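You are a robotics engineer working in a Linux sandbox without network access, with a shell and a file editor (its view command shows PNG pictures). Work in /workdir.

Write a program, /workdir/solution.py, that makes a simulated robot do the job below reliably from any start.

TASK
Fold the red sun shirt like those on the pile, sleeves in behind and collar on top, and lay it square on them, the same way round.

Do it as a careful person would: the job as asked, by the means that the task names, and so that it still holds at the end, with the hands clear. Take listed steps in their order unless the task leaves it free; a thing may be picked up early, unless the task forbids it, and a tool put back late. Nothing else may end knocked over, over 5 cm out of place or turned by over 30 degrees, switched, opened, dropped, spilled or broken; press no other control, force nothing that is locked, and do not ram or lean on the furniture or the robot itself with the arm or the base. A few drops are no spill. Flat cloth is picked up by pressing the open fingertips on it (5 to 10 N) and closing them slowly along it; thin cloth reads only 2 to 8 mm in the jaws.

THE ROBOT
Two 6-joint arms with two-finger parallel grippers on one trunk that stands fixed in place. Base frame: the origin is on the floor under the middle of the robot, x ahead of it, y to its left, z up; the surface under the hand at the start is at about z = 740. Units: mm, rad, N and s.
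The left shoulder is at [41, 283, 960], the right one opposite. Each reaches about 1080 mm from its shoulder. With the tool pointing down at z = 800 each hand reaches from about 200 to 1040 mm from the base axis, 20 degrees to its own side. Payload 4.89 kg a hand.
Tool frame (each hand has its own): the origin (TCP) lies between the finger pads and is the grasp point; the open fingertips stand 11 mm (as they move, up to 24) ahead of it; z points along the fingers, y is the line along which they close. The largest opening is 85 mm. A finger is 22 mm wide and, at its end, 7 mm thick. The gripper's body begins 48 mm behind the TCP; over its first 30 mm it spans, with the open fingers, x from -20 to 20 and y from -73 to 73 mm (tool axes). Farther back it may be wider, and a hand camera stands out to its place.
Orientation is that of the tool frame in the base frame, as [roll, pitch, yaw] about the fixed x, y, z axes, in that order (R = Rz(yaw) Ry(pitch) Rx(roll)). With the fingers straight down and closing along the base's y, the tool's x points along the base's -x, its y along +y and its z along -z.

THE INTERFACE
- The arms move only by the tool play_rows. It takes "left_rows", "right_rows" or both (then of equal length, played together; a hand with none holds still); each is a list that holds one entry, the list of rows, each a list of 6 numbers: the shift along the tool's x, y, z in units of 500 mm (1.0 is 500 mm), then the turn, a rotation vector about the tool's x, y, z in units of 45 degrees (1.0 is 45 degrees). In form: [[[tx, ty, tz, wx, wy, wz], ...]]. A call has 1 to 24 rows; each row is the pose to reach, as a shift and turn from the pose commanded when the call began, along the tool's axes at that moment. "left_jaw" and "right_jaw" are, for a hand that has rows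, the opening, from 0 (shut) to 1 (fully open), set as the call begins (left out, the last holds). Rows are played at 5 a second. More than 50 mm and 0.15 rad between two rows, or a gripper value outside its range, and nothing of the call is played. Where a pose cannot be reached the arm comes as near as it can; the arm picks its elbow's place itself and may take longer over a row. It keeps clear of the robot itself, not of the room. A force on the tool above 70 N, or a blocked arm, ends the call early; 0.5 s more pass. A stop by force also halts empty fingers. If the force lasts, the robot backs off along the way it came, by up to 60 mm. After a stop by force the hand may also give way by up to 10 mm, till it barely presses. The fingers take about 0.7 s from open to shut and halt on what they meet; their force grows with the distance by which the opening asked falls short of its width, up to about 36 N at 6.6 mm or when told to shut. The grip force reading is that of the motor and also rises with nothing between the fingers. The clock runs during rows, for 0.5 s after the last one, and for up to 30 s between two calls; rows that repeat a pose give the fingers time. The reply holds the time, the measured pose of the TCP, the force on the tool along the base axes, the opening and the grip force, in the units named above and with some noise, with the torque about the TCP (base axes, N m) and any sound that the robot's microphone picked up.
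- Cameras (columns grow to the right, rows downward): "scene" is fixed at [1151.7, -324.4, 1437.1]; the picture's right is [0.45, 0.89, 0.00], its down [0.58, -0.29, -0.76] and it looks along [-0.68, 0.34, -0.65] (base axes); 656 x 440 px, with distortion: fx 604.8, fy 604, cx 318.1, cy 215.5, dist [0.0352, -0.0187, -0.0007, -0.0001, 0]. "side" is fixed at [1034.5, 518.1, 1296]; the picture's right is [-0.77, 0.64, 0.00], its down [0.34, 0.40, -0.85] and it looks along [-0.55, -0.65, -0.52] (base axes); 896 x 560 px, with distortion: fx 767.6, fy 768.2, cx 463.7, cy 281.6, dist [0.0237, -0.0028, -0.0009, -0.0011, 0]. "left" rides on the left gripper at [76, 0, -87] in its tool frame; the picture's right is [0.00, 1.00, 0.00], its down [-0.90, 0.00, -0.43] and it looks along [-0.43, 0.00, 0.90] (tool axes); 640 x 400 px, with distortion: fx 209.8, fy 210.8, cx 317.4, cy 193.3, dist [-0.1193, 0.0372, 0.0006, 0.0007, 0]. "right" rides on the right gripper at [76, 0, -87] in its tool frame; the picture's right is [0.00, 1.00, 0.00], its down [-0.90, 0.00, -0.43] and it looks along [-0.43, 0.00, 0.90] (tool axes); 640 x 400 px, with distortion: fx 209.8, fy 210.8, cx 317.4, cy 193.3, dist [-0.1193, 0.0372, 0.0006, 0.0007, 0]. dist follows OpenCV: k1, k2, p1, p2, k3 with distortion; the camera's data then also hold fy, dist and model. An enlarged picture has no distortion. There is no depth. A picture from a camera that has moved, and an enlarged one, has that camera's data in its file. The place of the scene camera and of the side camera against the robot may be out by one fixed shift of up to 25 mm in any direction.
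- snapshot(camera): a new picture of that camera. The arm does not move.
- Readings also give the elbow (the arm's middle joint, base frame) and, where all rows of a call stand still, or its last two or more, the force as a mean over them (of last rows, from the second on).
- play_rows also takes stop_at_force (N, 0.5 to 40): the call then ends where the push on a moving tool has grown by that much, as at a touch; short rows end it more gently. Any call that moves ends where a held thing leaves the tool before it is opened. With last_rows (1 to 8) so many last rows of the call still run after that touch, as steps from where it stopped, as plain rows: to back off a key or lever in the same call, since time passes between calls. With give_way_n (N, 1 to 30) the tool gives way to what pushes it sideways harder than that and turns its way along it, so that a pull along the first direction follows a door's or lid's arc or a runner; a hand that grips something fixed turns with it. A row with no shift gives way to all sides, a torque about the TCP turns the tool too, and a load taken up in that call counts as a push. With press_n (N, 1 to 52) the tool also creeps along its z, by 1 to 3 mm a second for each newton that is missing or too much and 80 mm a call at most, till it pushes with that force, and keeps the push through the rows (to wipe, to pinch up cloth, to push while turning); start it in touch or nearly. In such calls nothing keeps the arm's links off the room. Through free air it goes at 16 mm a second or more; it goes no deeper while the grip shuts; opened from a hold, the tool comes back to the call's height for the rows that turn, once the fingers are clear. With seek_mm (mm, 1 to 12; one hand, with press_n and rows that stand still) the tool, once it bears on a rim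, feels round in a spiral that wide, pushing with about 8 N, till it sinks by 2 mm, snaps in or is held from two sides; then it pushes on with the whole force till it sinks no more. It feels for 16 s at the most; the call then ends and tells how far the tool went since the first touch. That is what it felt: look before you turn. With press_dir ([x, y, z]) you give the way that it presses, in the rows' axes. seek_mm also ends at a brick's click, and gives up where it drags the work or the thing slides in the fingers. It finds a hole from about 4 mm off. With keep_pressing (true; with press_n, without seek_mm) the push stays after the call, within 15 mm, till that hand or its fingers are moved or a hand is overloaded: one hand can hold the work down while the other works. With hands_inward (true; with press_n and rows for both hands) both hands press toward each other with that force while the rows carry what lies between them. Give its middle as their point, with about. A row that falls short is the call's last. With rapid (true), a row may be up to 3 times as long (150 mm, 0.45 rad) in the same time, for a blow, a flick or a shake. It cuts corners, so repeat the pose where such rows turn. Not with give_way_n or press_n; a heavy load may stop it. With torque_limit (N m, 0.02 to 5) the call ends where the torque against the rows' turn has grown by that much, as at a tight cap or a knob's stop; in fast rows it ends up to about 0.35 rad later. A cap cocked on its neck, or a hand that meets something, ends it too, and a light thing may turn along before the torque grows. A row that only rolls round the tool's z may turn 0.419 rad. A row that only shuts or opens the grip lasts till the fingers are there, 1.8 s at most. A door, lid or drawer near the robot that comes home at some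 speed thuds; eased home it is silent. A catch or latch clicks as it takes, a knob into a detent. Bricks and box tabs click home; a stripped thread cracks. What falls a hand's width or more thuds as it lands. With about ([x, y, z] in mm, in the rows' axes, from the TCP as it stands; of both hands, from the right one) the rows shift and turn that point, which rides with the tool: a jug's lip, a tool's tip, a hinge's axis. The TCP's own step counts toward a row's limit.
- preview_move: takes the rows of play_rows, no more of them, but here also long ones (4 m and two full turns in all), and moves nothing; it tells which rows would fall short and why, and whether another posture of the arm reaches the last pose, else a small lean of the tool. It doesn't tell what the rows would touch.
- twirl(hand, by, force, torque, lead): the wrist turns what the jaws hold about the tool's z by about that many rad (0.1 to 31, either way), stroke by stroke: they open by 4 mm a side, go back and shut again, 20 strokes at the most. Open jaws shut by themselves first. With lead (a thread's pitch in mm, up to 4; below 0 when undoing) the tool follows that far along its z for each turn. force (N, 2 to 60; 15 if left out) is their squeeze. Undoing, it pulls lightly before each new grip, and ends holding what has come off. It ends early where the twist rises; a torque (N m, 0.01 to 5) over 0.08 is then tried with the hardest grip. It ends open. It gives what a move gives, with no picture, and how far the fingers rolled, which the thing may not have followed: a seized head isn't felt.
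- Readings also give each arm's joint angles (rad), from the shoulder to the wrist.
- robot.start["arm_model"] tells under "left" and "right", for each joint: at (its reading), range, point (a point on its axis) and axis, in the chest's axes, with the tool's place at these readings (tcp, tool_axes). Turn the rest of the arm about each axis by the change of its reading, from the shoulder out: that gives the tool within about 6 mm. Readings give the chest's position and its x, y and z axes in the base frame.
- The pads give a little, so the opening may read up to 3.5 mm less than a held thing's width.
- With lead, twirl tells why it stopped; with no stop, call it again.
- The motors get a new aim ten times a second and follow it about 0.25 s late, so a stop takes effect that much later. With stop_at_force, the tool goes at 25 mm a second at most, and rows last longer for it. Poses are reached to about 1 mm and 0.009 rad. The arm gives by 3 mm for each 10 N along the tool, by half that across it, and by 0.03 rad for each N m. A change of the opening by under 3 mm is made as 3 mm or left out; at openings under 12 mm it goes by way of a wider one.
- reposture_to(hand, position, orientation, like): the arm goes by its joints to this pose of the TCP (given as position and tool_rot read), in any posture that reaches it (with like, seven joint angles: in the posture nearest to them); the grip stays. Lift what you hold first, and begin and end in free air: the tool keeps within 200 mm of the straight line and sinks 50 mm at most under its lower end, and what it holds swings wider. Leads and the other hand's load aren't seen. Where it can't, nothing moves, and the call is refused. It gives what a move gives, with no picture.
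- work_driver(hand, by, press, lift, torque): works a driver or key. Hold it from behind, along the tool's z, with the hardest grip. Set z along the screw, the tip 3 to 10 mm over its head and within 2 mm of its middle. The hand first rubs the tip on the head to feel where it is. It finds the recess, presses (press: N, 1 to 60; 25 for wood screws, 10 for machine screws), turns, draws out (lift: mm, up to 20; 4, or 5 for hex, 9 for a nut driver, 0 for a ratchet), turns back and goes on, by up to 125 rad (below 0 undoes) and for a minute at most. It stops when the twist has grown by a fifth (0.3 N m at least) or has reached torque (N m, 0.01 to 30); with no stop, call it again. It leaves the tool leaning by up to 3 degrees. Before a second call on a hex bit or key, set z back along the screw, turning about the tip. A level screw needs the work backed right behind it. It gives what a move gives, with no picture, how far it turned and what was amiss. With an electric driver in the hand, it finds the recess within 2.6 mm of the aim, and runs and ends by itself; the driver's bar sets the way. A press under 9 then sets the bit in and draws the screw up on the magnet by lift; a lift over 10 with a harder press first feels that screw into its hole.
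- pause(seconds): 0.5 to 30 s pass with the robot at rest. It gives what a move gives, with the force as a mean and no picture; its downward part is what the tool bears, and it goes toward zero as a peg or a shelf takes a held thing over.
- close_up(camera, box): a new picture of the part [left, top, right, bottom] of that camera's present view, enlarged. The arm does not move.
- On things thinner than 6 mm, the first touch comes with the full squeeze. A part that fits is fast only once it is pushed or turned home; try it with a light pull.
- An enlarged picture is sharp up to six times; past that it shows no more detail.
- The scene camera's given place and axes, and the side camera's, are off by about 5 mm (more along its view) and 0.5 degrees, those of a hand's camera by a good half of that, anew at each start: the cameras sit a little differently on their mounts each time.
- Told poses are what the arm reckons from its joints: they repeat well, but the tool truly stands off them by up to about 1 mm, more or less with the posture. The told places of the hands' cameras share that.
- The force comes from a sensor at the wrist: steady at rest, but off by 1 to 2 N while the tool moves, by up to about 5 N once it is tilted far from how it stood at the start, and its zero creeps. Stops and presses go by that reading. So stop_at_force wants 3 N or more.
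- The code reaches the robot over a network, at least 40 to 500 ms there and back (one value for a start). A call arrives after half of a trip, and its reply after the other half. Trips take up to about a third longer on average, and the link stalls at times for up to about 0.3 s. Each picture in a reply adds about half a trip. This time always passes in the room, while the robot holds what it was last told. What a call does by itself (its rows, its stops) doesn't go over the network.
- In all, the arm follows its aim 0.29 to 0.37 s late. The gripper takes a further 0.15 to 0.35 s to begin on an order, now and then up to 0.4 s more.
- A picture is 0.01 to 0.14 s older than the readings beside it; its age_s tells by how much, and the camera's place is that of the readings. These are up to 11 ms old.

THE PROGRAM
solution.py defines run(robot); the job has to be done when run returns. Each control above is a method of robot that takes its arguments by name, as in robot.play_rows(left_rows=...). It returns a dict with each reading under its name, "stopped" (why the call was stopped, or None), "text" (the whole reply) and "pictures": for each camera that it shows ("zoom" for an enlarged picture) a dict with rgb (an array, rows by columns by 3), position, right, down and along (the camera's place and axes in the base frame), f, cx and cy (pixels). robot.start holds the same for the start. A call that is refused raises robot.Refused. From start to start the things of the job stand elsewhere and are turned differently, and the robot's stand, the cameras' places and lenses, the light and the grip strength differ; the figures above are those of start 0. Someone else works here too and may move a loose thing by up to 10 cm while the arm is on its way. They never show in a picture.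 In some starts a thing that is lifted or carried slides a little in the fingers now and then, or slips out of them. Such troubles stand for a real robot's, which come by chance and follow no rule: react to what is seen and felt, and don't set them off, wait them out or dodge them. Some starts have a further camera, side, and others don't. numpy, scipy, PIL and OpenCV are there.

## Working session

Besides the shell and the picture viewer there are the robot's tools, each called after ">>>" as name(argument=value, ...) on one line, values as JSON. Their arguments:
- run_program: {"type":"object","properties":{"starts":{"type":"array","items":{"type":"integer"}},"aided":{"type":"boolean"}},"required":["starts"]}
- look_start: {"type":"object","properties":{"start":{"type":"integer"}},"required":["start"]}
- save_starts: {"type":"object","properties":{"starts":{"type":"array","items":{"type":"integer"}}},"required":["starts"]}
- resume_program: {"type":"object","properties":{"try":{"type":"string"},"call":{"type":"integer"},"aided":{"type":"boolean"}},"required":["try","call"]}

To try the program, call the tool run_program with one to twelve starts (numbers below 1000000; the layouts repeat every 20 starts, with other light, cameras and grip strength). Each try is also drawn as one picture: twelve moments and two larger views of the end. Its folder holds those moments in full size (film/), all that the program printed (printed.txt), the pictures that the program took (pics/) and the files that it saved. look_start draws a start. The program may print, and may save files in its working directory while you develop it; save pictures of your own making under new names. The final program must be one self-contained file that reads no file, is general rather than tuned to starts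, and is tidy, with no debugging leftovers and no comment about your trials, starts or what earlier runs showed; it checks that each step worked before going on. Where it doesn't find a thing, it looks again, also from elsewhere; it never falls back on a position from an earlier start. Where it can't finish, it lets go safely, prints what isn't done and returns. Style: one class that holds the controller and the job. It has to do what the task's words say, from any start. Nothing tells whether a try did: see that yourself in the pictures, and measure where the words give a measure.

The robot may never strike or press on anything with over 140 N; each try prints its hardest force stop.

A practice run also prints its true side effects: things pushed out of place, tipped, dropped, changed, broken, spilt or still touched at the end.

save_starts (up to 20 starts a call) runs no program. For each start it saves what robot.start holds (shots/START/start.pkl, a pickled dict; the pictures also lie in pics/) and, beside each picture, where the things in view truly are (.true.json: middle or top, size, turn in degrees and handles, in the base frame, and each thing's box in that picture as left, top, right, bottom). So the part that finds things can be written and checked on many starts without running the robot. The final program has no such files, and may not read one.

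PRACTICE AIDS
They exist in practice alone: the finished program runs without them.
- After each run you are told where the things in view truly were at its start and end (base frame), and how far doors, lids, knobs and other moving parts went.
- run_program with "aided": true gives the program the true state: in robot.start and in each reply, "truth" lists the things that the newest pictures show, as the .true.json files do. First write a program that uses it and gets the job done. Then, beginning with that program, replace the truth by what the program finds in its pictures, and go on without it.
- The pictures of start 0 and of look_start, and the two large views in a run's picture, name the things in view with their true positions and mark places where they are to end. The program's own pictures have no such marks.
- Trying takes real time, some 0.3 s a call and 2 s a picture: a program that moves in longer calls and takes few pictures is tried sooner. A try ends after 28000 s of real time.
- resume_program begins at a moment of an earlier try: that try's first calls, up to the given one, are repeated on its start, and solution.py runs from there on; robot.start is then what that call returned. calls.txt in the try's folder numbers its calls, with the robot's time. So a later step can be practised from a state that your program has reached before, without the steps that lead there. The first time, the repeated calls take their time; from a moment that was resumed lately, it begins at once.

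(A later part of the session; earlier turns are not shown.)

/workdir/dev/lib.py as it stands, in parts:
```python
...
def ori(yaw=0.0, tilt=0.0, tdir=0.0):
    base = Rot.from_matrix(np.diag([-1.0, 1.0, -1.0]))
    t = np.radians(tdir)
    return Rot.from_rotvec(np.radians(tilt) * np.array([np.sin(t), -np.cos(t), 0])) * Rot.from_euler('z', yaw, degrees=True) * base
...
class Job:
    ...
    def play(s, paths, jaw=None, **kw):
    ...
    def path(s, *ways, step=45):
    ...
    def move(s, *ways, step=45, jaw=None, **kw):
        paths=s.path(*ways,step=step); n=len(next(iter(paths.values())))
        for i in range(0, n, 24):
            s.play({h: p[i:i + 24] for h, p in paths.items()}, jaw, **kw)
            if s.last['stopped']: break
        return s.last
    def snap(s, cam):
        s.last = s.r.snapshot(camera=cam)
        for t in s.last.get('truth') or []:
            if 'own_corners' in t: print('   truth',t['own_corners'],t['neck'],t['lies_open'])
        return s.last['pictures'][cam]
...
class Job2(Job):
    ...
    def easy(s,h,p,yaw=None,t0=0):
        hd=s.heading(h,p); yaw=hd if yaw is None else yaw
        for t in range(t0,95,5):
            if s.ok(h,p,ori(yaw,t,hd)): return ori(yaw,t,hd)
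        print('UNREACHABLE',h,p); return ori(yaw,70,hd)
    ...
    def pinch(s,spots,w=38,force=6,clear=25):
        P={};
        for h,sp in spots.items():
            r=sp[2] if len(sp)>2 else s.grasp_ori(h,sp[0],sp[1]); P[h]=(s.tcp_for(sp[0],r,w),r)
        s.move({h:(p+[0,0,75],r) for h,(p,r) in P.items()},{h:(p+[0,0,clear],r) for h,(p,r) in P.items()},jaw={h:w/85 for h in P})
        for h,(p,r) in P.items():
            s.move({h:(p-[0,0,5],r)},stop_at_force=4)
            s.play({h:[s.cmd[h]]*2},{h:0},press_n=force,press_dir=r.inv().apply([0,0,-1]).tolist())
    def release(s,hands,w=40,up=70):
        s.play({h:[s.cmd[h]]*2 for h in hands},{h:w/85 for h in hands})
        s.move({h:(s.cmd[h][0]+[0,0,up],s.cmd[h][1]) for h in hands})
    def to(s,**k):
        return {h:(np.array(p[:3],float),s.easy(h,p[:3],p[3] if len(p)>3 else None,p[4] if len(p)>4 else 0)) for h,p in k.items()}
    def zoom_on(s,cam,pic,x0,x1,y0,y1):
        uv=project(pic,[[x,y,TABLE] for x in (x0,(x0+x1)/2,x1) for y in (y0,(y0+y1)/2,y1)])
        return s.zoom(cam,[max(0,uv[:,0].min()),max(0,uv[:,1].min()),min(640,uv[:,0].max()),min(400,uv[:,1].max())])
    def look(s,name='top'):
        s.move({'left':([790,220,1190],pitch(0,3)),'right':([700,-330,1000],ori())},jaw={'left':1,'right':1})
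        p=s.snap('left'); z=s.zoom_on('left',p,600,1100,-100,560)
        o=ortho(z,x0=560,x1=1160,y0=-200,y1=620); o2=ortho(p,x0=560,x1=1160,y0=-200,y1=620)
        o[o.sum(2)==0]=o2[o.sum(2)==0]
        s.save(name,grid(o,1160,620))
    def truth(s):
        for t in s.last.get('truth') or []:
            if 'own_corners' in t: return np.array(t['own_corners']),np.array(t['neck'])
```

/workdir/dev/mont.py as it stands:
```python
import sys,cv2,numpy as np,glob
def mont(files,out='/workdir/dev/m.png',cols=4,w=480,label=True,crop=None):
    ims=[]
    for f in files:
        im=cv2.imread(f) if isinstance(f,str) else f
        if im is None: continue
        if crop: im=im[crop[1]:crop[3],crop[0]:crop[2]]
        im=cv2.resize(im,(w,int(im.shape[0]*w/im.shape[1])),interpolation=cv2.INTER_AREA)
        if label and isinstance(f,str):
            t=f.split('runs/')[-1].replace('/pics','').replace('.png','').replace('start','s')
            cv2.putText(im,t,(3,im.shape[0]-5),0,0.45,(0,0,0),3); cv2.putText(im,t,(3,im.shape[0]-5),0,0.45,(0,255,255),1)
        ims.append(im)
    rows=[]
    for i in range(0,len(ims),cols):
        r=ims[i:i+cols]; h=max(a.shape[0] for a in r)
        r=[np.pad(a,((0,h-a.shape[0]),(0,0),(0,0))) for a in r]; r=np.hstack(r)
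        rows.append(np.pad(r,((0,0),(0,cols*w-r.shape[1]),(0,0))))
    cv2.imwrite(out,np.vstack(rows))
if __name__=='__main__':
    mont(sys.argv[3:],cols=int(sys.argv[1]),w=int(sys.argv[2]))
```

```bash
cd /workdir; cut -c1-150 runs/005_start0/log.txt | tail -22; python3 dev/mont.py 3 600 runs/005_start0/0*.png runs/005_start0/pics/*_scene.png runs/005_start0/pics/*_side.png
```

```text
  play right 9 {} t 81.3 pos [899.5 -12.4 899.4] err 2.5 F [-0.3, -0.2, -0.2] w 85.0  real 2.5
  play left 6 {} t 83.6 pos [964.  308.  788.7] err 2.1 F [0.8, -0.2, 0.4] w 29.6  real 1.7
  play right 6 {} t 83.6 pos [955.4  29.7 789.9] err 2.6 F [-1.2, 0.3, 1.0] w 29.6  real 1.7
  play left 1 {'stop_at_force': 4} t 85.7 pos [964.  307.9 766.4] err 8.5 F [0.4, -0.6, 1.6] w 29.6 stopped in row 1 (left hand): the force on the too
  play left 2 {'press_n': 6, 'press_dir': [0.0, 0.0, 1.0]} t 91.7 pos [964.3 307.7 766.7] err 0.5 F [0.0, -0.1, 5.6] w 3.9  real 26.4
  play right 1 {'stop_at_force': 4} t 93.8 pos [955.3  29.4 768.3] err 8.2 F [-0.6, 0.1, 2.1] w 29.6 stopped in row 1 (right hand): the force on the t
  play right 2 {'press_n': 6, 'press_dir': [0.49999999999999994, 0.0, 0.8660254037844387]} t 96.0 pos [955.5  30.4 768.4] err 1.0 F [-1.9, 1.2, 5.8] w
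  play left 12 {} t 99.3 pos [ 720.2  308.2 1229.2] err 0.8 F [0.6, -0.2, 0.0] w 3.9  real 17.3
  play right 12 {} t 99.3 pos [ 720.5   31.9 1227.3] err 2.7 F [-0.1, 0.2, -0.3] w 2.0  real 17.3
  play left 5 {} t 102.1 pos [ 720.   307.8 1229.5] err 0.5 F [0.2, -0.4, -0.4] w 3.9  real 10.5
  play right 5 {} t 102.1 pos [ 720.7   32.7 1227.4] err 2.8 F [-0.4, 0.2, -0.4] w 2.0  real 10.5
   truth [[729.0, 317.0, 1196.0], [747.0, 31.0, 1201.0], [738.0, 5.0, 886.0], [724.0, 334.0, 881.0]] [685.0, 168.0, 821.0] 0.17
   truth [[729.0, 317.0, 1196.0], [747.0, 31.0, 1201.0], [745.0, 8.0, 887.0], [729.0, 334.0, 881.0]] [689.0, 168.0, 820.0] 0.17
  play left 18 {} t 107.5 pos [1020.1  308.7  789.7] err 0.8 F [0.5, -0.5, -0.3] w 3.9  real 22.4
  play right 18 {} t 107.5 pos [1020.4   31.9  786.9] err 3.1 F [-0.8, 0.5, 1.2] w 2.0  real 22.4
  play left 2 {} t 109.4 pos [1020.1  308.9  789.9] err 0.9 F [0.6, -0.8, -0.3] w 40.2  real 5.8
  play right 2 {} t 109.4 pos [1020.4   32.1  786.9] err 3.1 F [-0.8, 0.3, 0.8] w 40.2  real 5.8
  play left 2 {} t 110.6 pos [1020.   307.6  860. ] err 0.4 F [0.9, -0.1, -0.3] w 40.2  real 1.3
  play right 2 {} t 110.6 pos [1020.2   31.9  856.3] err 3.7 F [-1.1, 0.5, 0.8] w 40.2  real 1.3
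  play left 12 {} t 114.0 pos [ 790.2  220.  1190. ] err 0.2 F [0.9, -0.3, -1.1] w 85.0  real 2.0
  play right 12 {} t 114.0 pos [ 700.4 -329.4  998.4] err 1.8 F [0.1, -0.1, 0.1] w 85.0  real 2.0
   truth [[1039.0, 346.0, 742.0], [1064.0, 31.0, 751.0], [749.0, 17.0, 741.0], [720.0, 342.0, 741.0]] [643.0, 166.0, 744.0] 0.9
```

View /workdir/dev/m.png

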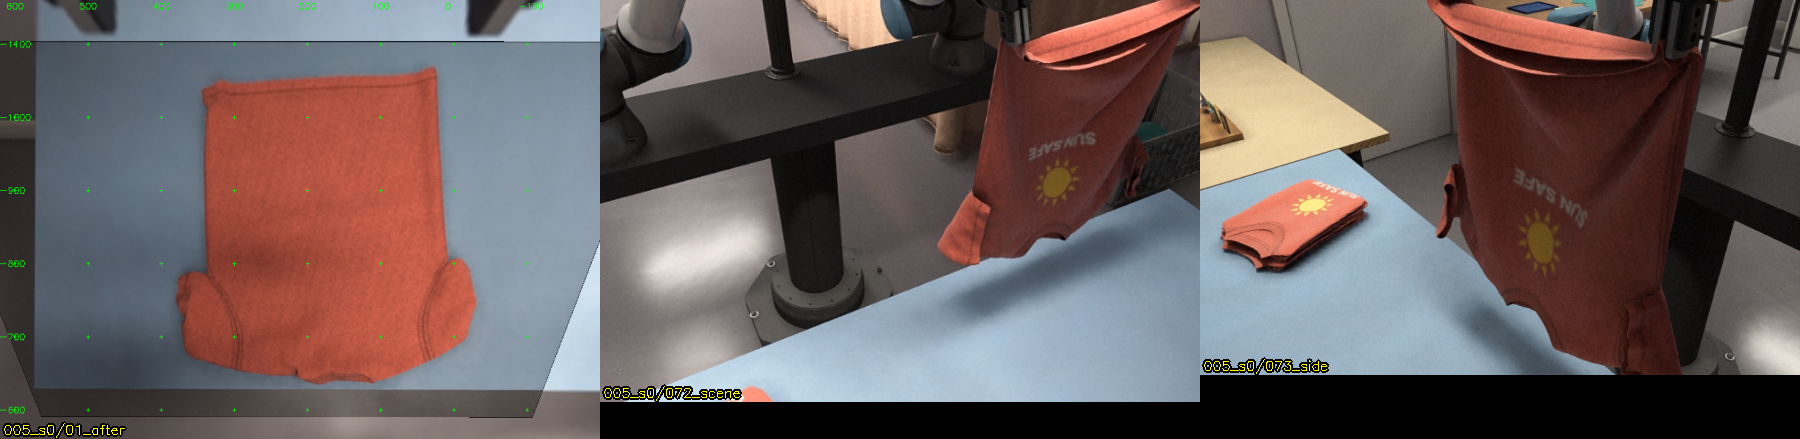

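```bash
cd /workdir
cat > solution.py <<'EOF'
import sys; sys.path.insert(0,'/workdir/dev')
from lib import *
def run(robot):
    j=Job2(robot)
    j.move(j.to(left=[700,300,900],right=[700,30,900]))
    j.pinch({'left':([672,280],90),'right':([677,55],90)},w=30)
    def both(x,y,z,a,d=114):
        u=d*np.array([-np.sin(np.radians(a)),np.cos(np.radians(a))])
        return j.to(left=[x+u[0],y+u[1],z,a],right=[x-u[0],y-u[1],z,a])
    j.move(both(700,168,850,0),both(850,168,1220,0),both(850,50,1220,-45),both(850,-50,1220,-90))
    j.play({h:[j.cmd[h]]*3 for h in j.cmd})
    j.snap('scene'); j.snap('side')
    j.move(both(850,-70,1185,-90),both(850,335,785,-90),step=35)
    j.release(['left','right'])
    j.look('after')
    j.move({'right':([800,-330,950],ori())})
    p=j.snap('right'); z=j.zoom_on('right',p,680,1000,-520,-190)
EOF
```

```text
(no output)
```

>>> resume_program(try="005_start0", call=61, aided=true)

```text
start 0: the program ran to its end; ended at 154 s after 19 calls; force stops 0; side effects: none; picture: runs/006_start0/film.png
truly, at the start (base frame, mm): red sun shirt middle [822.0, 9.0, 766.0], its own corners (two of the hem, then the upper outer ends) [[840.0, 1.0, 741.0], [806.0, 60.0, 741.0], [784.0, 96.0, 745.0], [888.0, -64.0, 741.0]], the middle of its top edge [822.0, 124.0, 741.0], 24% lying open; folded sun shirt middle [832.0, -353.0, 771.0], turned -72.0 degrees; folded sun shirt middle [845.0, -353.0, 750.0], turned -74.0 degrees
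truly, at the end (base frame, mm): red sun shirt middle [906.0, -38.0, 768.0], its own corners (two of the hem, then the upper outer ends) [[1024.0, -86.0, 742.0], [824.0, -82.0, 742.0], [738.0, -21.0, 745.0], [1030.0, 28.0, 752.0]], the middle of its top edge [892.0, 18.0, 742.0], 24% lying open; folded sun shirt middle [832.0, -353.0, 771.0], turned -72.0 degrees; folded sun shirt middle [845.0, -353.0, 750.0], turned -74.0 degrees
```

```bash
cd /workdir; r=$(ls -d runs/* | tail -1); cut -c1-150 $r/log.txt | tail -22; python3 dev/mont.py 2 800 $r/0*.png $(ls $r/pics/*_zoom.png | tail -1) $r/pics/*_scene.png $r/pics/*_side.png
```

```text
  play right 1 {'stop_at_force': 4} t 129.8 pos [675.6  54.3 766.3] err 8.3 F [-0.1, -0.5, 2.2] w 30.0 stopped in row 1 (right hand): the force on the
  play right 2 {'press_n': 6, 'press_dir': [0.0, 0.0, 1.0]} t 135.9 pos [675.8  54.6 766.7] err 0.5 F [-0.1, 1.4, 6.2] w 3.9  real 38.6
  play left 24 {} t 141.4 pos [ 949.5   30.4 1219.5] err 81.7 F [1.9, -1.3, -2.0] w 3.5 stopped in row 24 (left hand): the arm was blocked (arm near t
  play right 24 {} t 141.4 pos [ 751.9  -42.8 1218.1] err 17.6 F [-0.6, -0.5, 0.7] w 3.5 stopped in row 24 (left hand): the arm was blocked (arm near 
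  play left 3 {} t 142.9 pos [ 949.3   33.  1219.6] err 2.6 F [1.6, -1.1, -1.4] w 3.5  real 6.1
  play right 3 {} t 142.9 pos [ 752.4  -41.8 1217.8] err 1.2 F [-0.6, -0.3, 0.0] w 3.5  real 6.2
   truth [[1027.0, -33.0, 862.0], [803.0, -98.0, 828.0], [774.0, -17.0, 1082.0], [996.0, 45.0, 1101.0]] [860.0, 16.0, 1163.0] 0.15
   truth [[1030.0, -31.0, 863.0], [802.0, -95.0, 828.0], [774.0, -17.0, 1082.0], [996.0, 46.0, 1101.0]] [860.0, 16.0, 1163.0] 0.15
  play left 21 {} t 144.8 pos [ 955.   -12.4 1204.8] err 545.0 F [0.2, -1.3, -1.6] w 3.5  real 7.1
  play right 21 {} t 144.8 pos [ 744.4  -55.7 1201.4] err 571.1 F [0.5, -0.1, -0.2] w 3.5  real 7.1
   ! left hand out of reach, approached as far as the arm can: row 2 (row 2: the arm would meet the other arm; short by 6.0 mm and 0.017 rad)
  play left 2 {} t 146.6 pos [ 955.9  -12.1 1203.9] err 1.3 F [1.3, -1.0, -1.5] w 40.6  real 10.6
  play right 2 {} t 146.6 pos [ 744.6  -55.9 1201.2] err 0.3 F [-0.3, -0.1, 0.3] w 40.6  real 10.6
  play left 2 {} t 148.1 pos [ 954.9  -11.9 1269.3] err 5.5 F [2.0, -1.2, -2.0] w 40.6  real 3.8
  play right 2 {} t 148.1 pos [ 743.2  -56.3 1234.7] err 36.7 F [-0.5, -0.1, 0.4] w 40.6  real 3.8
   ! left hand out of reach, approached as far as the arm can: row 2 (row 2: joint 3 at its end (1 is at the shoulder); short by 5.0 mm and 0.0 rad)
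   ! right hand out of reach, approached as far as the arm can: row 2 (row 2: joint 3 at its end (1 is at the shoulder); short by 36.0 mm and 0.0 rad)
  play left 11 {} t 151.2 pos [ 789.3  219.9 1190.2] err 0.7 F [0.6, -0.3, 0.0] w 85.0  real 1.8
  play right 11 {} t 151.2 pos [ 699.4 -329.7  999.9] err 0.7 F [-0.1, 0.0, 0.0] w 84.6  real 1.8
   truth [[1024.0, -86.0, 742.0], [824.0, -82.0, 742.0], [738.0, -21.0, 745.0], [1030.0, 28.0, 752.0]] [892.0, 18.0, 742.0] 0.24
  play right 3 {} t 153.3 pos [ 799.5 -329.3  950. ] err 0.9 F [-0.6, 0.2, 0.1] w 84.6  real 1.1
   truth [[1024.0, -86.0, 742.0], [824.0, -82.0, 742.0], [738.0, -21.0, 745.0], [1030.0, 28.0, 752.0]] [892.0, 18.0, 742.0] 0.24
```

View /workdir/dev/m.png

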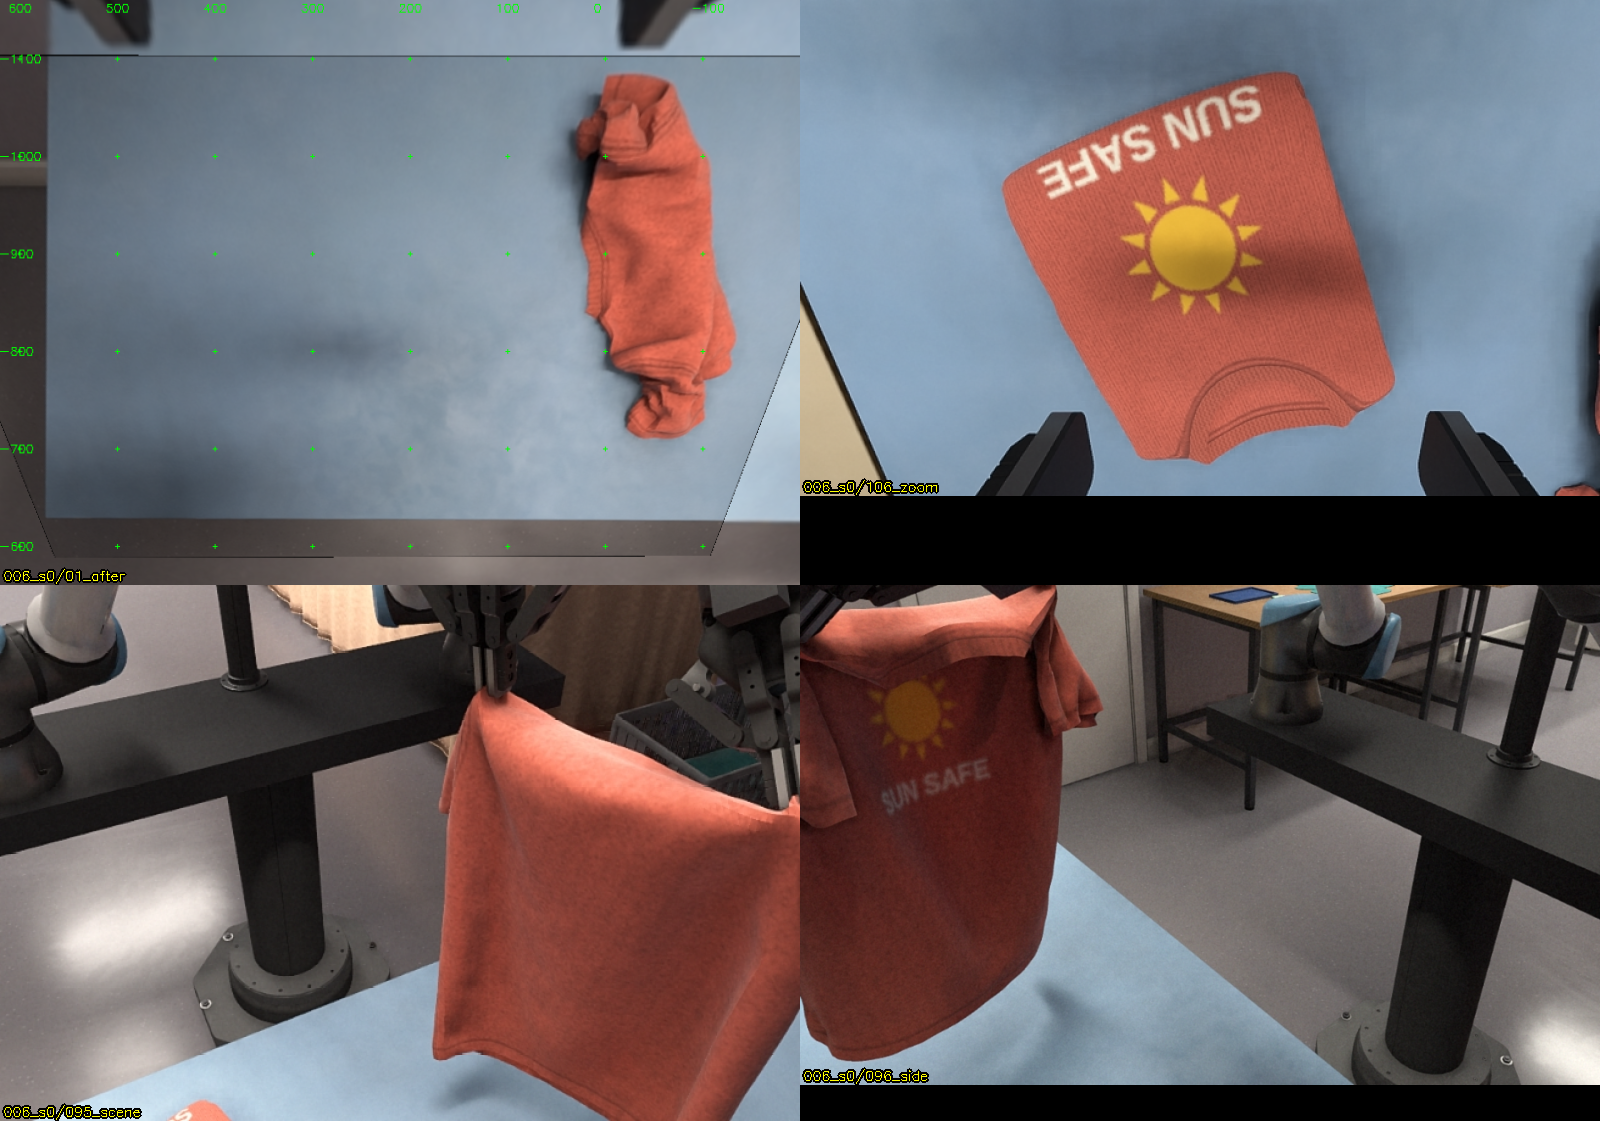

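```bash
cd /workdir; sed -n '12,20p' runs/004_start0/calls.txt; grep -n "66\.\|70\.5" runs/004_start0/calls.txt; cat > solution.py <<'EOF'
import sys; sys.path.insert(0,'/workdir/dev')
from lib import *
def run(robot):
    j=Job2(robot)
    for d in (215,225,235):
        j.move(j.to(left=[950,165+d,1200],right=[950,165-d,1200]))
    def both(x,z,d=225): return j.to(left=[x,165+d,z,0],right=[x,165-d,z,0])
    j.move(both(960,1120),both(640,800),both(605,785),step=40)
    j.move(both(640,775))
    j.release(['left','right'])
    j.look('after')
    c,n=j.truth()
    j.pinch({'left':(c[0,:2]+[-14,-20],90),'right':(c[1,:2]+[-14,20],90)},w=30)
    j.move({h:(j.cmd[h][0]+[0,0,15],j.cmd[h][1]) for h in j.cmd},{h:(j.cmd[h][0]+[125,0,15],j.easy(h,j.cmd[h][0]+[125,0,15],0)) for h in j.cmd},step=25)
    j.release(['left','right'])
    j.look('pulled')
EOF
```

```text
12 18.9 s snapshot
13 22.9 s play_rows
14 23.0 s snapshot
15 23.3 s snapshot
16 28.0 s play_rows
17 30.1 s play_rows
18 31.6 s play_rows
19 34.6 s play_rows
20 34.8 s snapshot
37:37 66.0 s play_rows
38:38 66.2 s snapshot
39:39 66.4 s snapshot
40:40 70.5 s play_rows
```

>>> resume_program(try="004_start0", call=39, aided=true)

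```text
start 0: the program ran to its end; ended at 103 s after 21 calls; force stops 0; side effects: shirt on the floor; picture: runs/007_start0/film.png
truly, at the start (base frame, mm): red sun shirt middle [822.0, 9.0, 766.0], its own corners (two of the hem, then the upper outer ends) [[840.0, 1.0, 741.0], [806.0, 60.0, 741.0], [784.0, 96.0, 745.0], [888.0, -64.0, 741.0]], the middle of its top edge [822.0, 124.0, 741.0], 24% lying open; folded sun shirt middle [832.0, -353.0, 771.0], turned -72.0 degrees; folded sun shirt middle [845.0, -353.0, 750.0], turned -74.0 degrees
truly, at the end (base frame, mm): red sun shirt middle [599.0, 184.0, 16.0], its own corners (two of the hem, then the upper outer ends) [[543.0, 377.0, 10.0], [503.0, 169.0, 2.0], [588.0, 6.0, 1.0], [688.0, 355.0, 1.0]], the middle of its top edge [629.0, 129.0, 4.0], 39% lying open; folded sun shirt middle [832.0, -353.0, 771.0], turned -72.0 degrees; folded sun shirt middle [845.0, -353.0, 750.0], turned -74.0 degrees
```

```bash
cd /workdir; r=$(ls -d runs/* | tail -1); cut -c1-130 $r/log.txt | grep -v "^  play.*[5-9] {} .* err [0-4]\." | head -30; python3 dev/mont.py 2 800 $r/0*.png
```

```text
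  play left 2 {} t 68.0 pos [ 949.9  380.  1199.3] err 0.7 F [1.1, -1.3, -0.6] w 3.1  real 7.5
  play right 2 {} t 68.0 pos [ 949.8  -49.3 1199.4] err 0.9 F [-0.6, 1.2, 0.5] w 3.1  real 7.5
  play left 1 {} t 69.1 pos [ 950.2  389.6 1199.6] err 0.6 F [0.8, -2.4, -0.8] w 3.1  real 5.2
  play right 1 {} t 69.1 pos [ 948.9  -59.  1199.3] err 1.6 F [-1.2, 2.6, 0.5] w 3.1  real 5.2
  play left 1 {} t 70.3 pos [ 949.7  398.1 1199.9] err 1.9 F [0.8, -5.1, -0.7] w 3.1  real 5.0
  play right 1 {} t 70.3 pos [ 949.3  -68.9 1199.8] err 1.3 F [-1.3, 4.5, 0.7] w 3.1  real 5.0
  play left 1 {} t 75.5 pos [639.3 387.8 774.9] err 2.3 F [-1.0, -2.8, 0.7] w 3.1  real 6.5
  play right 1 {} t 75.5 pos [641.1 -58.4 773.7] err 2.3 F [-1.0, 2.1, 0.8] w 3.1  real 6.5
  play left 2 {} t 77.3 pos [639.5 387.8 775. ] err 2.3 F [-0.3, -0.5, 0.0] w 40.6  real 8.8
  play right 2 {} t 77.3 pos [641.9 -58.3 772.9] err 3.3 F [-0.1, 0.0, 0.3] w 40.6  real 8.8
  play left 2 {} t 78.6 pos [639.1 388.1 844.3] err 2.2 F [0.6, 0.1, 0.4] w 40.6  real 5.0
  play right 2 {} t 78.6 pos [641.5 -59.6 843.2] err 2.4 F [-0.4, 0.2, 0.1] w 40.6  real 5.0
  play left 10 {} t 81.4 pos [ 790.8  219.3 1189.8] err 1.1 F [-0.2, 0.5, -0.4] w 85.0  real 14.5
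  play right 10 {} t 81.4 pos [ 701.4 -329.5  996.9] err 3.4 F [-0.3, 0.2, -0.2] w 85.0  real 14.5
   truth [[543.0, 377.0, 10.0], [503.0, 169.0, 2.0], [588.0, 6.0, 1.0], [688.0, 355.0, 1.0]] [629.0, 129.0, 4.0] 0.39
  play left 1 {'stop_at_force': 4} t 88.0 pos [529.2 354.8 758.3] err 2.2 F [0.9, -0.4, 0.7] w 29.6  real 0.9
  play left 2 {'press_n': 6, 'press_dir': [0.0, 0.0, 1.0]} t 89.8 pos [529.1 354.6 755.6] err 3.5 F [0.1, -0.5, 0.4] w 0.0  real 1
  play right 1 {'stop_at_force': 4} t 91.9 pos [490.6 190.9 756.8] err 2.8 F [-0.3, -0.1, 0.1] w 29.6  real 1.2
  play right 2 {'press_n': 6, 'press_dir': [0.0, 0.0, 1.0]} t 93.6 pos [490.6 190.8 753.1] err 5.6 F [-0.3, 0.0, 0.2] w 0.0  real 
  play left 2 {} t 97.5 pos [653.7 354.5 770.3] err 0.5 F [1.2, 0.2, 0.3] w 40.2  real 1.3
  play right 2 {} t 97.5 pos [615.3 190.  768.5] err 0.9 F [-0.4, 0.0, 0.0] w 40.2  real 1.3
  play left 2 {} t 98.8 pos [653.7 354.4 841.2] err 0.7 F [0.4, -0.3, -0.2] w 40.2  real 0.8
  play right 2 {} t 98.8 pos [615.  190.  838.4] err 1.0 F [-0.2, -0.2, 0.0] w 40.2  real 0.8
  play left 13 {} t 102.2 pos [ 789.   220.5 1190.7] err 1.3 F [0.6, -0.3, -0.2] w 85.0  real 2.3
  play right 13 {} t 102.2 pos [ 697.4 -331.7  999.8] err 3.1 F [-0.4, 0.0, -0.3] w 84.6  real 2.3
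   truth [[543.0, 377.0, 10.0], [503.0, 169.0, 2.0], [588.0, 6.0, 1.0], [688.0, 355.0, 1.0]] [629.0, 129.0, 4.0] 0.39
```

View /workdir/dev/m.png

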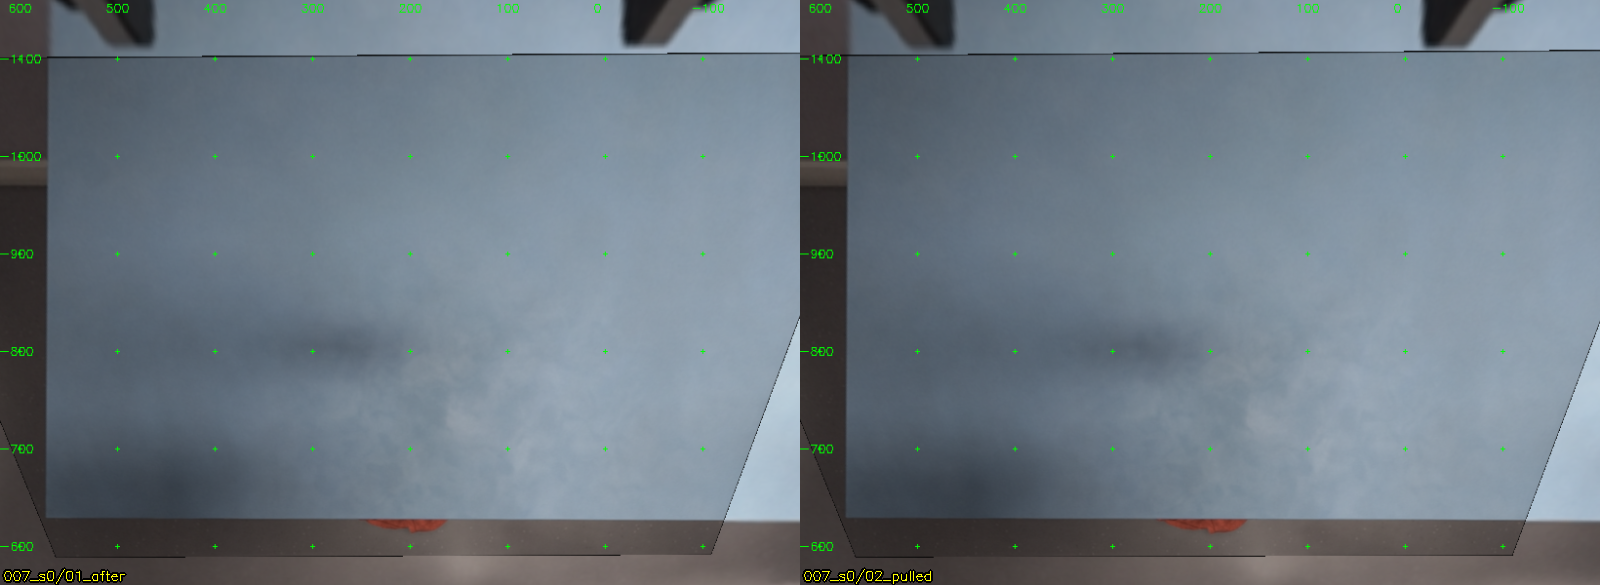

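```bash
cd /workdir
cat > solution.py <<'EOF'
import sys; sys.path.insert(0,'/workdir/dev')
from lib import *
def run(robot):
    j=Job2(robot)
    def both(x,z,d=222): return j.to(left=[x,165+d,z,0],right=[x,165-d,z,0])
    j.move(both(1000,1200))
    j.move(both(1020,1120),both(750,885),step=40)
    j.snap('scene'); j.snap('side')
    j.move(both(785,785),step=25)
    j.snap('scene'); j.snap('side')
    j.move(both(760,778),step=25)
    j.release(['left','right'])
    j.look('after')
EOF
```

```text
(no output)
```

>>> resume_program(try="004_start0", call=39, aided=true)

```text
start 0: the program ran to its end; ended at 83 s after 13 calls; force stops 0; side effects: none; picture: runs/008_start0/film.png
truly, at the start (base frame, mm): red sun shirt middle [822.0, 9.0, 766.0], its own corners (two of the hem, then the upper outer ends) [[840.0, 1.0, 741.0], [806.0, 60.0, 741.0], [784.0, 96.0, 745.0], [888.0, -64.0, 741.0]], the middle of its top edge [822.0, 124.0, 741.0], 24% lying open; folded sun shirt middle [832.0, -353.0, 771.0], turned -72.0 degrees; folded sun shirt middle [845.0, -353.0, 750.0], turned -74.0 degrees
truly, at the end (base frame, mm): red sun shirt middle [807.0, 159.0, 748.0], its own corners (two of the hem, then the upper outer ends) [[977.0, 312.0, 742.0], [974.0, 2.0, 752.0], [742.0, -64.0, 754.0], [749.0, 399.0, 756.0]], the middle of its top edge [693.0, 159.0, 742.0], 64% lying open; folded sun shirt middle [832.0, -353.0, 771.0], turned -72.0 degrees; folded sun shirt middle [845.0, -353.0, 750.0], turned -74.0 degrees
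```

```bash
cd /workdir; r=$(ls -d runs/* | tail -1); grep "truth\|!" $r/log.txt | cut -c1-160; python3 dev/mont.py 3 560 $r/0*.png  $r/pics/*_scene.png $r/pics/*_side.png
```

```text
   truth [[985.0, 311.0, 742.0], [978.0, 3.0, 752.0], [730.0, -55.0, 863.0], [759.0, 386.0, 870.0]] [717.0, 161.0, 798.0] 0.62
   truth [[985.0, 311.0, 742.0], [978.0, 3.0, 752.0], [730.0, -55.0, 863.0], [759.0, 386.0, 870.0]] [718.0, 161.0, 798.0] 0.61
   truth [[985.0, 311.0, 742.0], [978.0, 3.0, 752.0], [766.0, -55.0, 763.0], [794.0, 386.0, 770.0]] [723.0, 160.0, 743.0] 0.6
   truth [[985.0, 311.0, 742.0], [978.0, 3.0, 752.0], [765.0, -55.0, 762.0], [794.0, 386.0, 770.0]] [723.0, 160.0, 743.0] 0.6
   truth [[977.0, 312.0, 742.0], [974.0, 2.0, 752.0], [742.0, -64.0, 754.0], [749.0, 399.0, 756.0]] [693.0, 159.0, 742.0] 0.64
```

View /workdir/dev/m.png

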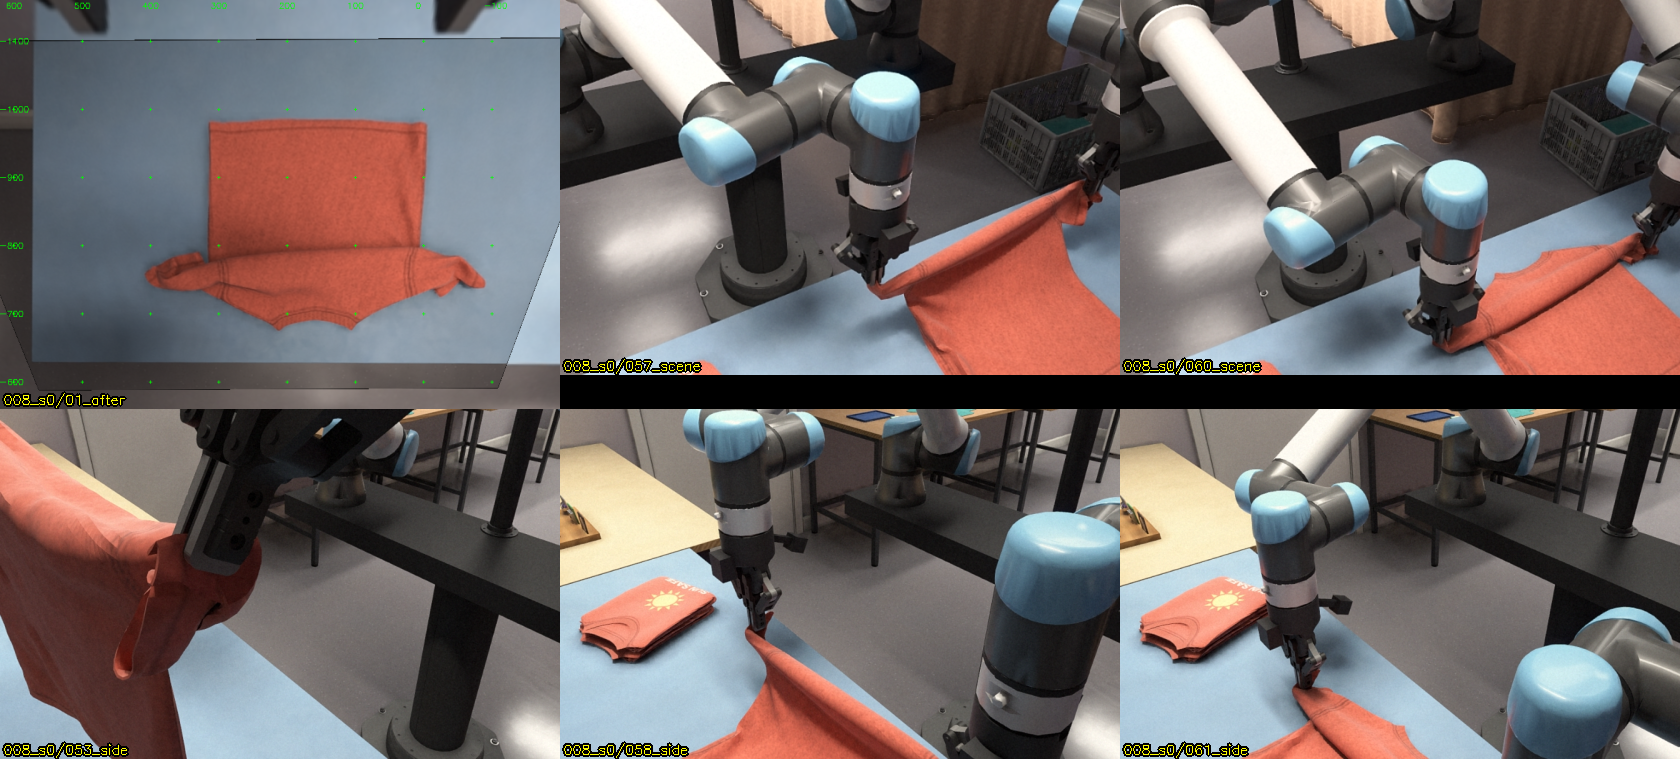

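```bash
cd /workdir; tail -1 runs/008_start0/calls.txt; cat > solution.py <<'EOF'
import sys; sys.path.insert(0,'/workdir/dev')
from lib import *
def run(robot):
    j=Job2(robot)
    def both(x,z,d,y=165): return j.to(left=[x,y+d,z,0],right=[x,y-d,z,0])
    j.move(both(750,900,150))
    j.pinch({'left':([748,285],90),'right':([740,35],90)},w=26)
    d=128
    j.move(both(760,850,d),both(980,1190,d))
    j.snap('scene'); j.snap('side')
    j.move(both(1020,1160,d),both(730,800,d),both(715,778,d),step=40)
    j.release(['left','right'])
    j.look('after')
EOF
```

```text
52 82.6 s close_up
```

>>> resume_program(try="008_start0", call=52, aided=true)

```text
start 0: the program ran to its end; ended at 111 s after 15 calls; force stops 0; side effects: none; picture: runs/009_start0/film.png
truly, at the start (base frame, mm): red sun shirt middle [822.0, 9.0, 766.0], its own corners (two of the hem, then the upper outer ends) [[840.0, 1.0, 741.0], [806.0, 60.0, 741.0], [784.0, 96.0, 745.0], [888.0, -64.0, 741.0]], the middle of its top edge [822.0, 124.0, 741.0], 24% lying open; folded sun shirt middle [832.0, -353.0, 771.0], turned -72.0 degrees; folded sun shirt middle [845.0, -353.0, 750.0], turned -74.0 degrees
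truly, at the end (base frame, mm): red sun shirt middle [846.0, 172.0, 748.0], its own corners (two of the hem, then the upper outer ends) [[1038.0, 343.0, 742.0], [1060.0, 38.0, 752.0], [769.0, -53.0, 747.0], [779.0, 345.0, 741.0]], the middle of its top edge [704.0, 152.0, 742.0], 80% lying open; folded sun shirt middle [832.0, -353.0, 771.0], turned -72.0 degrees; folded sun shirt middle [845.0, -353.0, 750.0], turned -74.0 degrees
```

```bash
cd /workdir; r=$(ls -d runs/* | tail -1); grep "truth\|!" $r/log.txt | cut -c1-160; python3 dev/mont.py 3 620 $r/0*.png  $(ls $r/pics/*_scene.png | tail -1) $(ls $r/pics/*_side.png | tail -1)
```

```text
   truth [[1036.0, 337.0, 856.0], [1054.0, 38.0, 835.0], [1020.0, -7.0, 1087.0], [995.0, 317.0, 1069.0]] [989.0, 167.0, 1123.0] 0.19
   truth [[1007.0, 340.0, 855.0], [1034.0, 38.0, 833.0], [1023.0, -4.0, 1086.0], [989.0, 317.0, 1070.0]] [989.0, 167.0, 1123.0] 0.17
   truth [[1038.0, 343.0, 742.0], [1060.0, 38.0, 752.0], [769.0, -53.0, 747.0], [779.0, 345.0, 741.0]] [704.0, 152.0, 742.0] 0.8
```

View /workdir/dev/m.png

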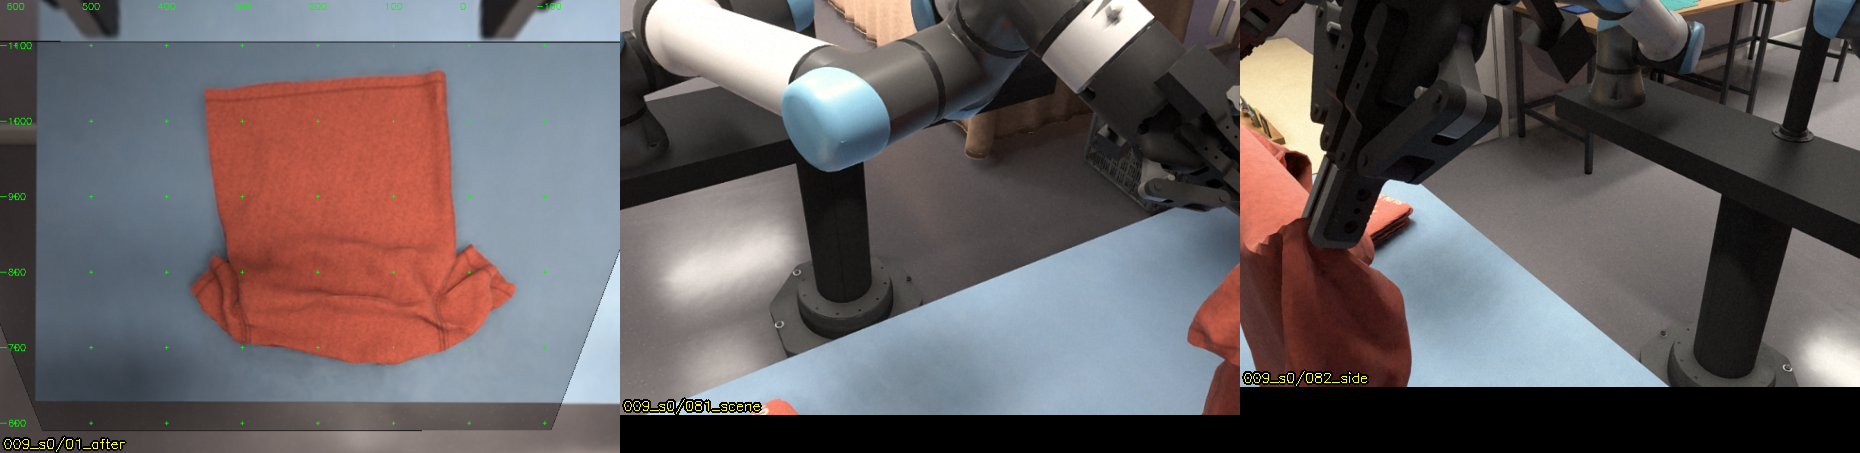

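```bash
cd /workdir
cat > solution.py <<'EOF'
import sys; sys.path.insert(0,'/workdir/dev')
from lib import *
def run(robot):
    j=Job2(robot)
    def both(x,z,d,y=185): return j.to(left=[x,y+d,z,0],right=[x,y-d,z,0])
    j.move(both(900,900,150))
    j.pinch({'left':([1022,322],90),'right':([1040,52],90)},w=26)
    d=138
    j.move(both(1000,850,d),both(850,1100,d),both(900,1200,d),both(1020,1200,d))
    j.move(both(1040,1165,d),both(690,800,d),both(670,778,d),step=40)
    j.release(['left','right'])
    j.look('after')
EOF
```

```text
(no output)
```

>>> resume_program(try="005_start0", call=61, aided=true)

```text
start 0: the program ran to its end; ended at 148 s after 13 calls; force stops 0; side effects: none; picture: runs/010_start0/film.png
truly, at the start (base frame, mm): red sun shirt middle [822.0, 9.0, 766.0], its own corners (two of the hem, then the upper outer ends) [[840.0, 1.0, 741.0], [806.0, 60.0, 741.0], [784.0, 96.0, 745.0], [888.0, -64.0, 741.0]], the middle of its top edge [822.0, 124.0, 741.0], 24% lying open; folded sun shirt middle [832.0, -353.0, 771.0], turned -72.0 degrees; folded sun shirt middle [845.0, -353.0, 750.0], turned -74.0 degrees
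truly, at the end (base frame, mm): red sun shirt middle [1042.0, 321.0, 768.0], its own corners (two of the hem, then the upper outer ends) [[1160.0, 364.0, 742.0], [1134.0, 268.0, 742.0], [989.0, 257.0, 741.0], [1027.0, 395.0, 741.0]], the middle of its top edge [1027.0, 379.0, 742.0], 23% lying open; folded sun shirt middle [832.0, -353.0, 771.0], turned -72.0 degrees; folded sun shirt middle [845.0, -353.0, 750.0], turned -74.0 degrees
```

```bash
cd /workdir; r=$(ls -d runs/* | tail -1); tail -1 $r/calls.txt; grep "truth\|!\|UNR" $r/log.txt | cut -c1-160; python3 dev/mont.py 1 820 $r/0*.png
```

```text
74 148.0 s close_up
UNREACHABLE grasp right [1040, 52]
   ! right hand out of reach, approached as far as the arm can: row 5 (row 5: joint 3 at its end (1 is at the shoulder); short by 28.0 mm and 0.122 rad)
   ! right hand out of reach, approached as far as the arm can: row 1 (row 1: joint 3 at its end (1 is at the shoulder); short by 11.0 mm and 0.017 rad)
UNREACHABLE right [1020, 47, 1200]
   ! right hand out of reach, approached as far as the arm can: row 17 (row 17: joint 3 at its end (1 is at the shoulder); short by 17.0 mm and 0.07 rad)
UNREACHABLE right [1040, 47, 1165]
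   ! right hand out of reach, approached as far as the arm can: row 1 (row 1: joint 3 at its end (1 is at the shoulder); short by 22.0 mm and 0.035 rad)
   ! left hand out of reach, approached as far as the arm can: row 1 (row 1: joint 3 at its end (1 is at the shoulder); short by 12.0 mm and 0.0 rad)
   ! right hand out of reach, approached as far as the arm can: row 1 (row 1: joint 3 at its end (1 is at the shoulder); short by 31.0 mm and 0.0 rad)
   truth [[1160.0, 364.0, 742.0], [1134.0, 268.0, 742.0], [989.0, 257.0, 741.0], [1027.0, 395.0, 741.0]] [1027.0, 379.0, 742.0] 0.23
```

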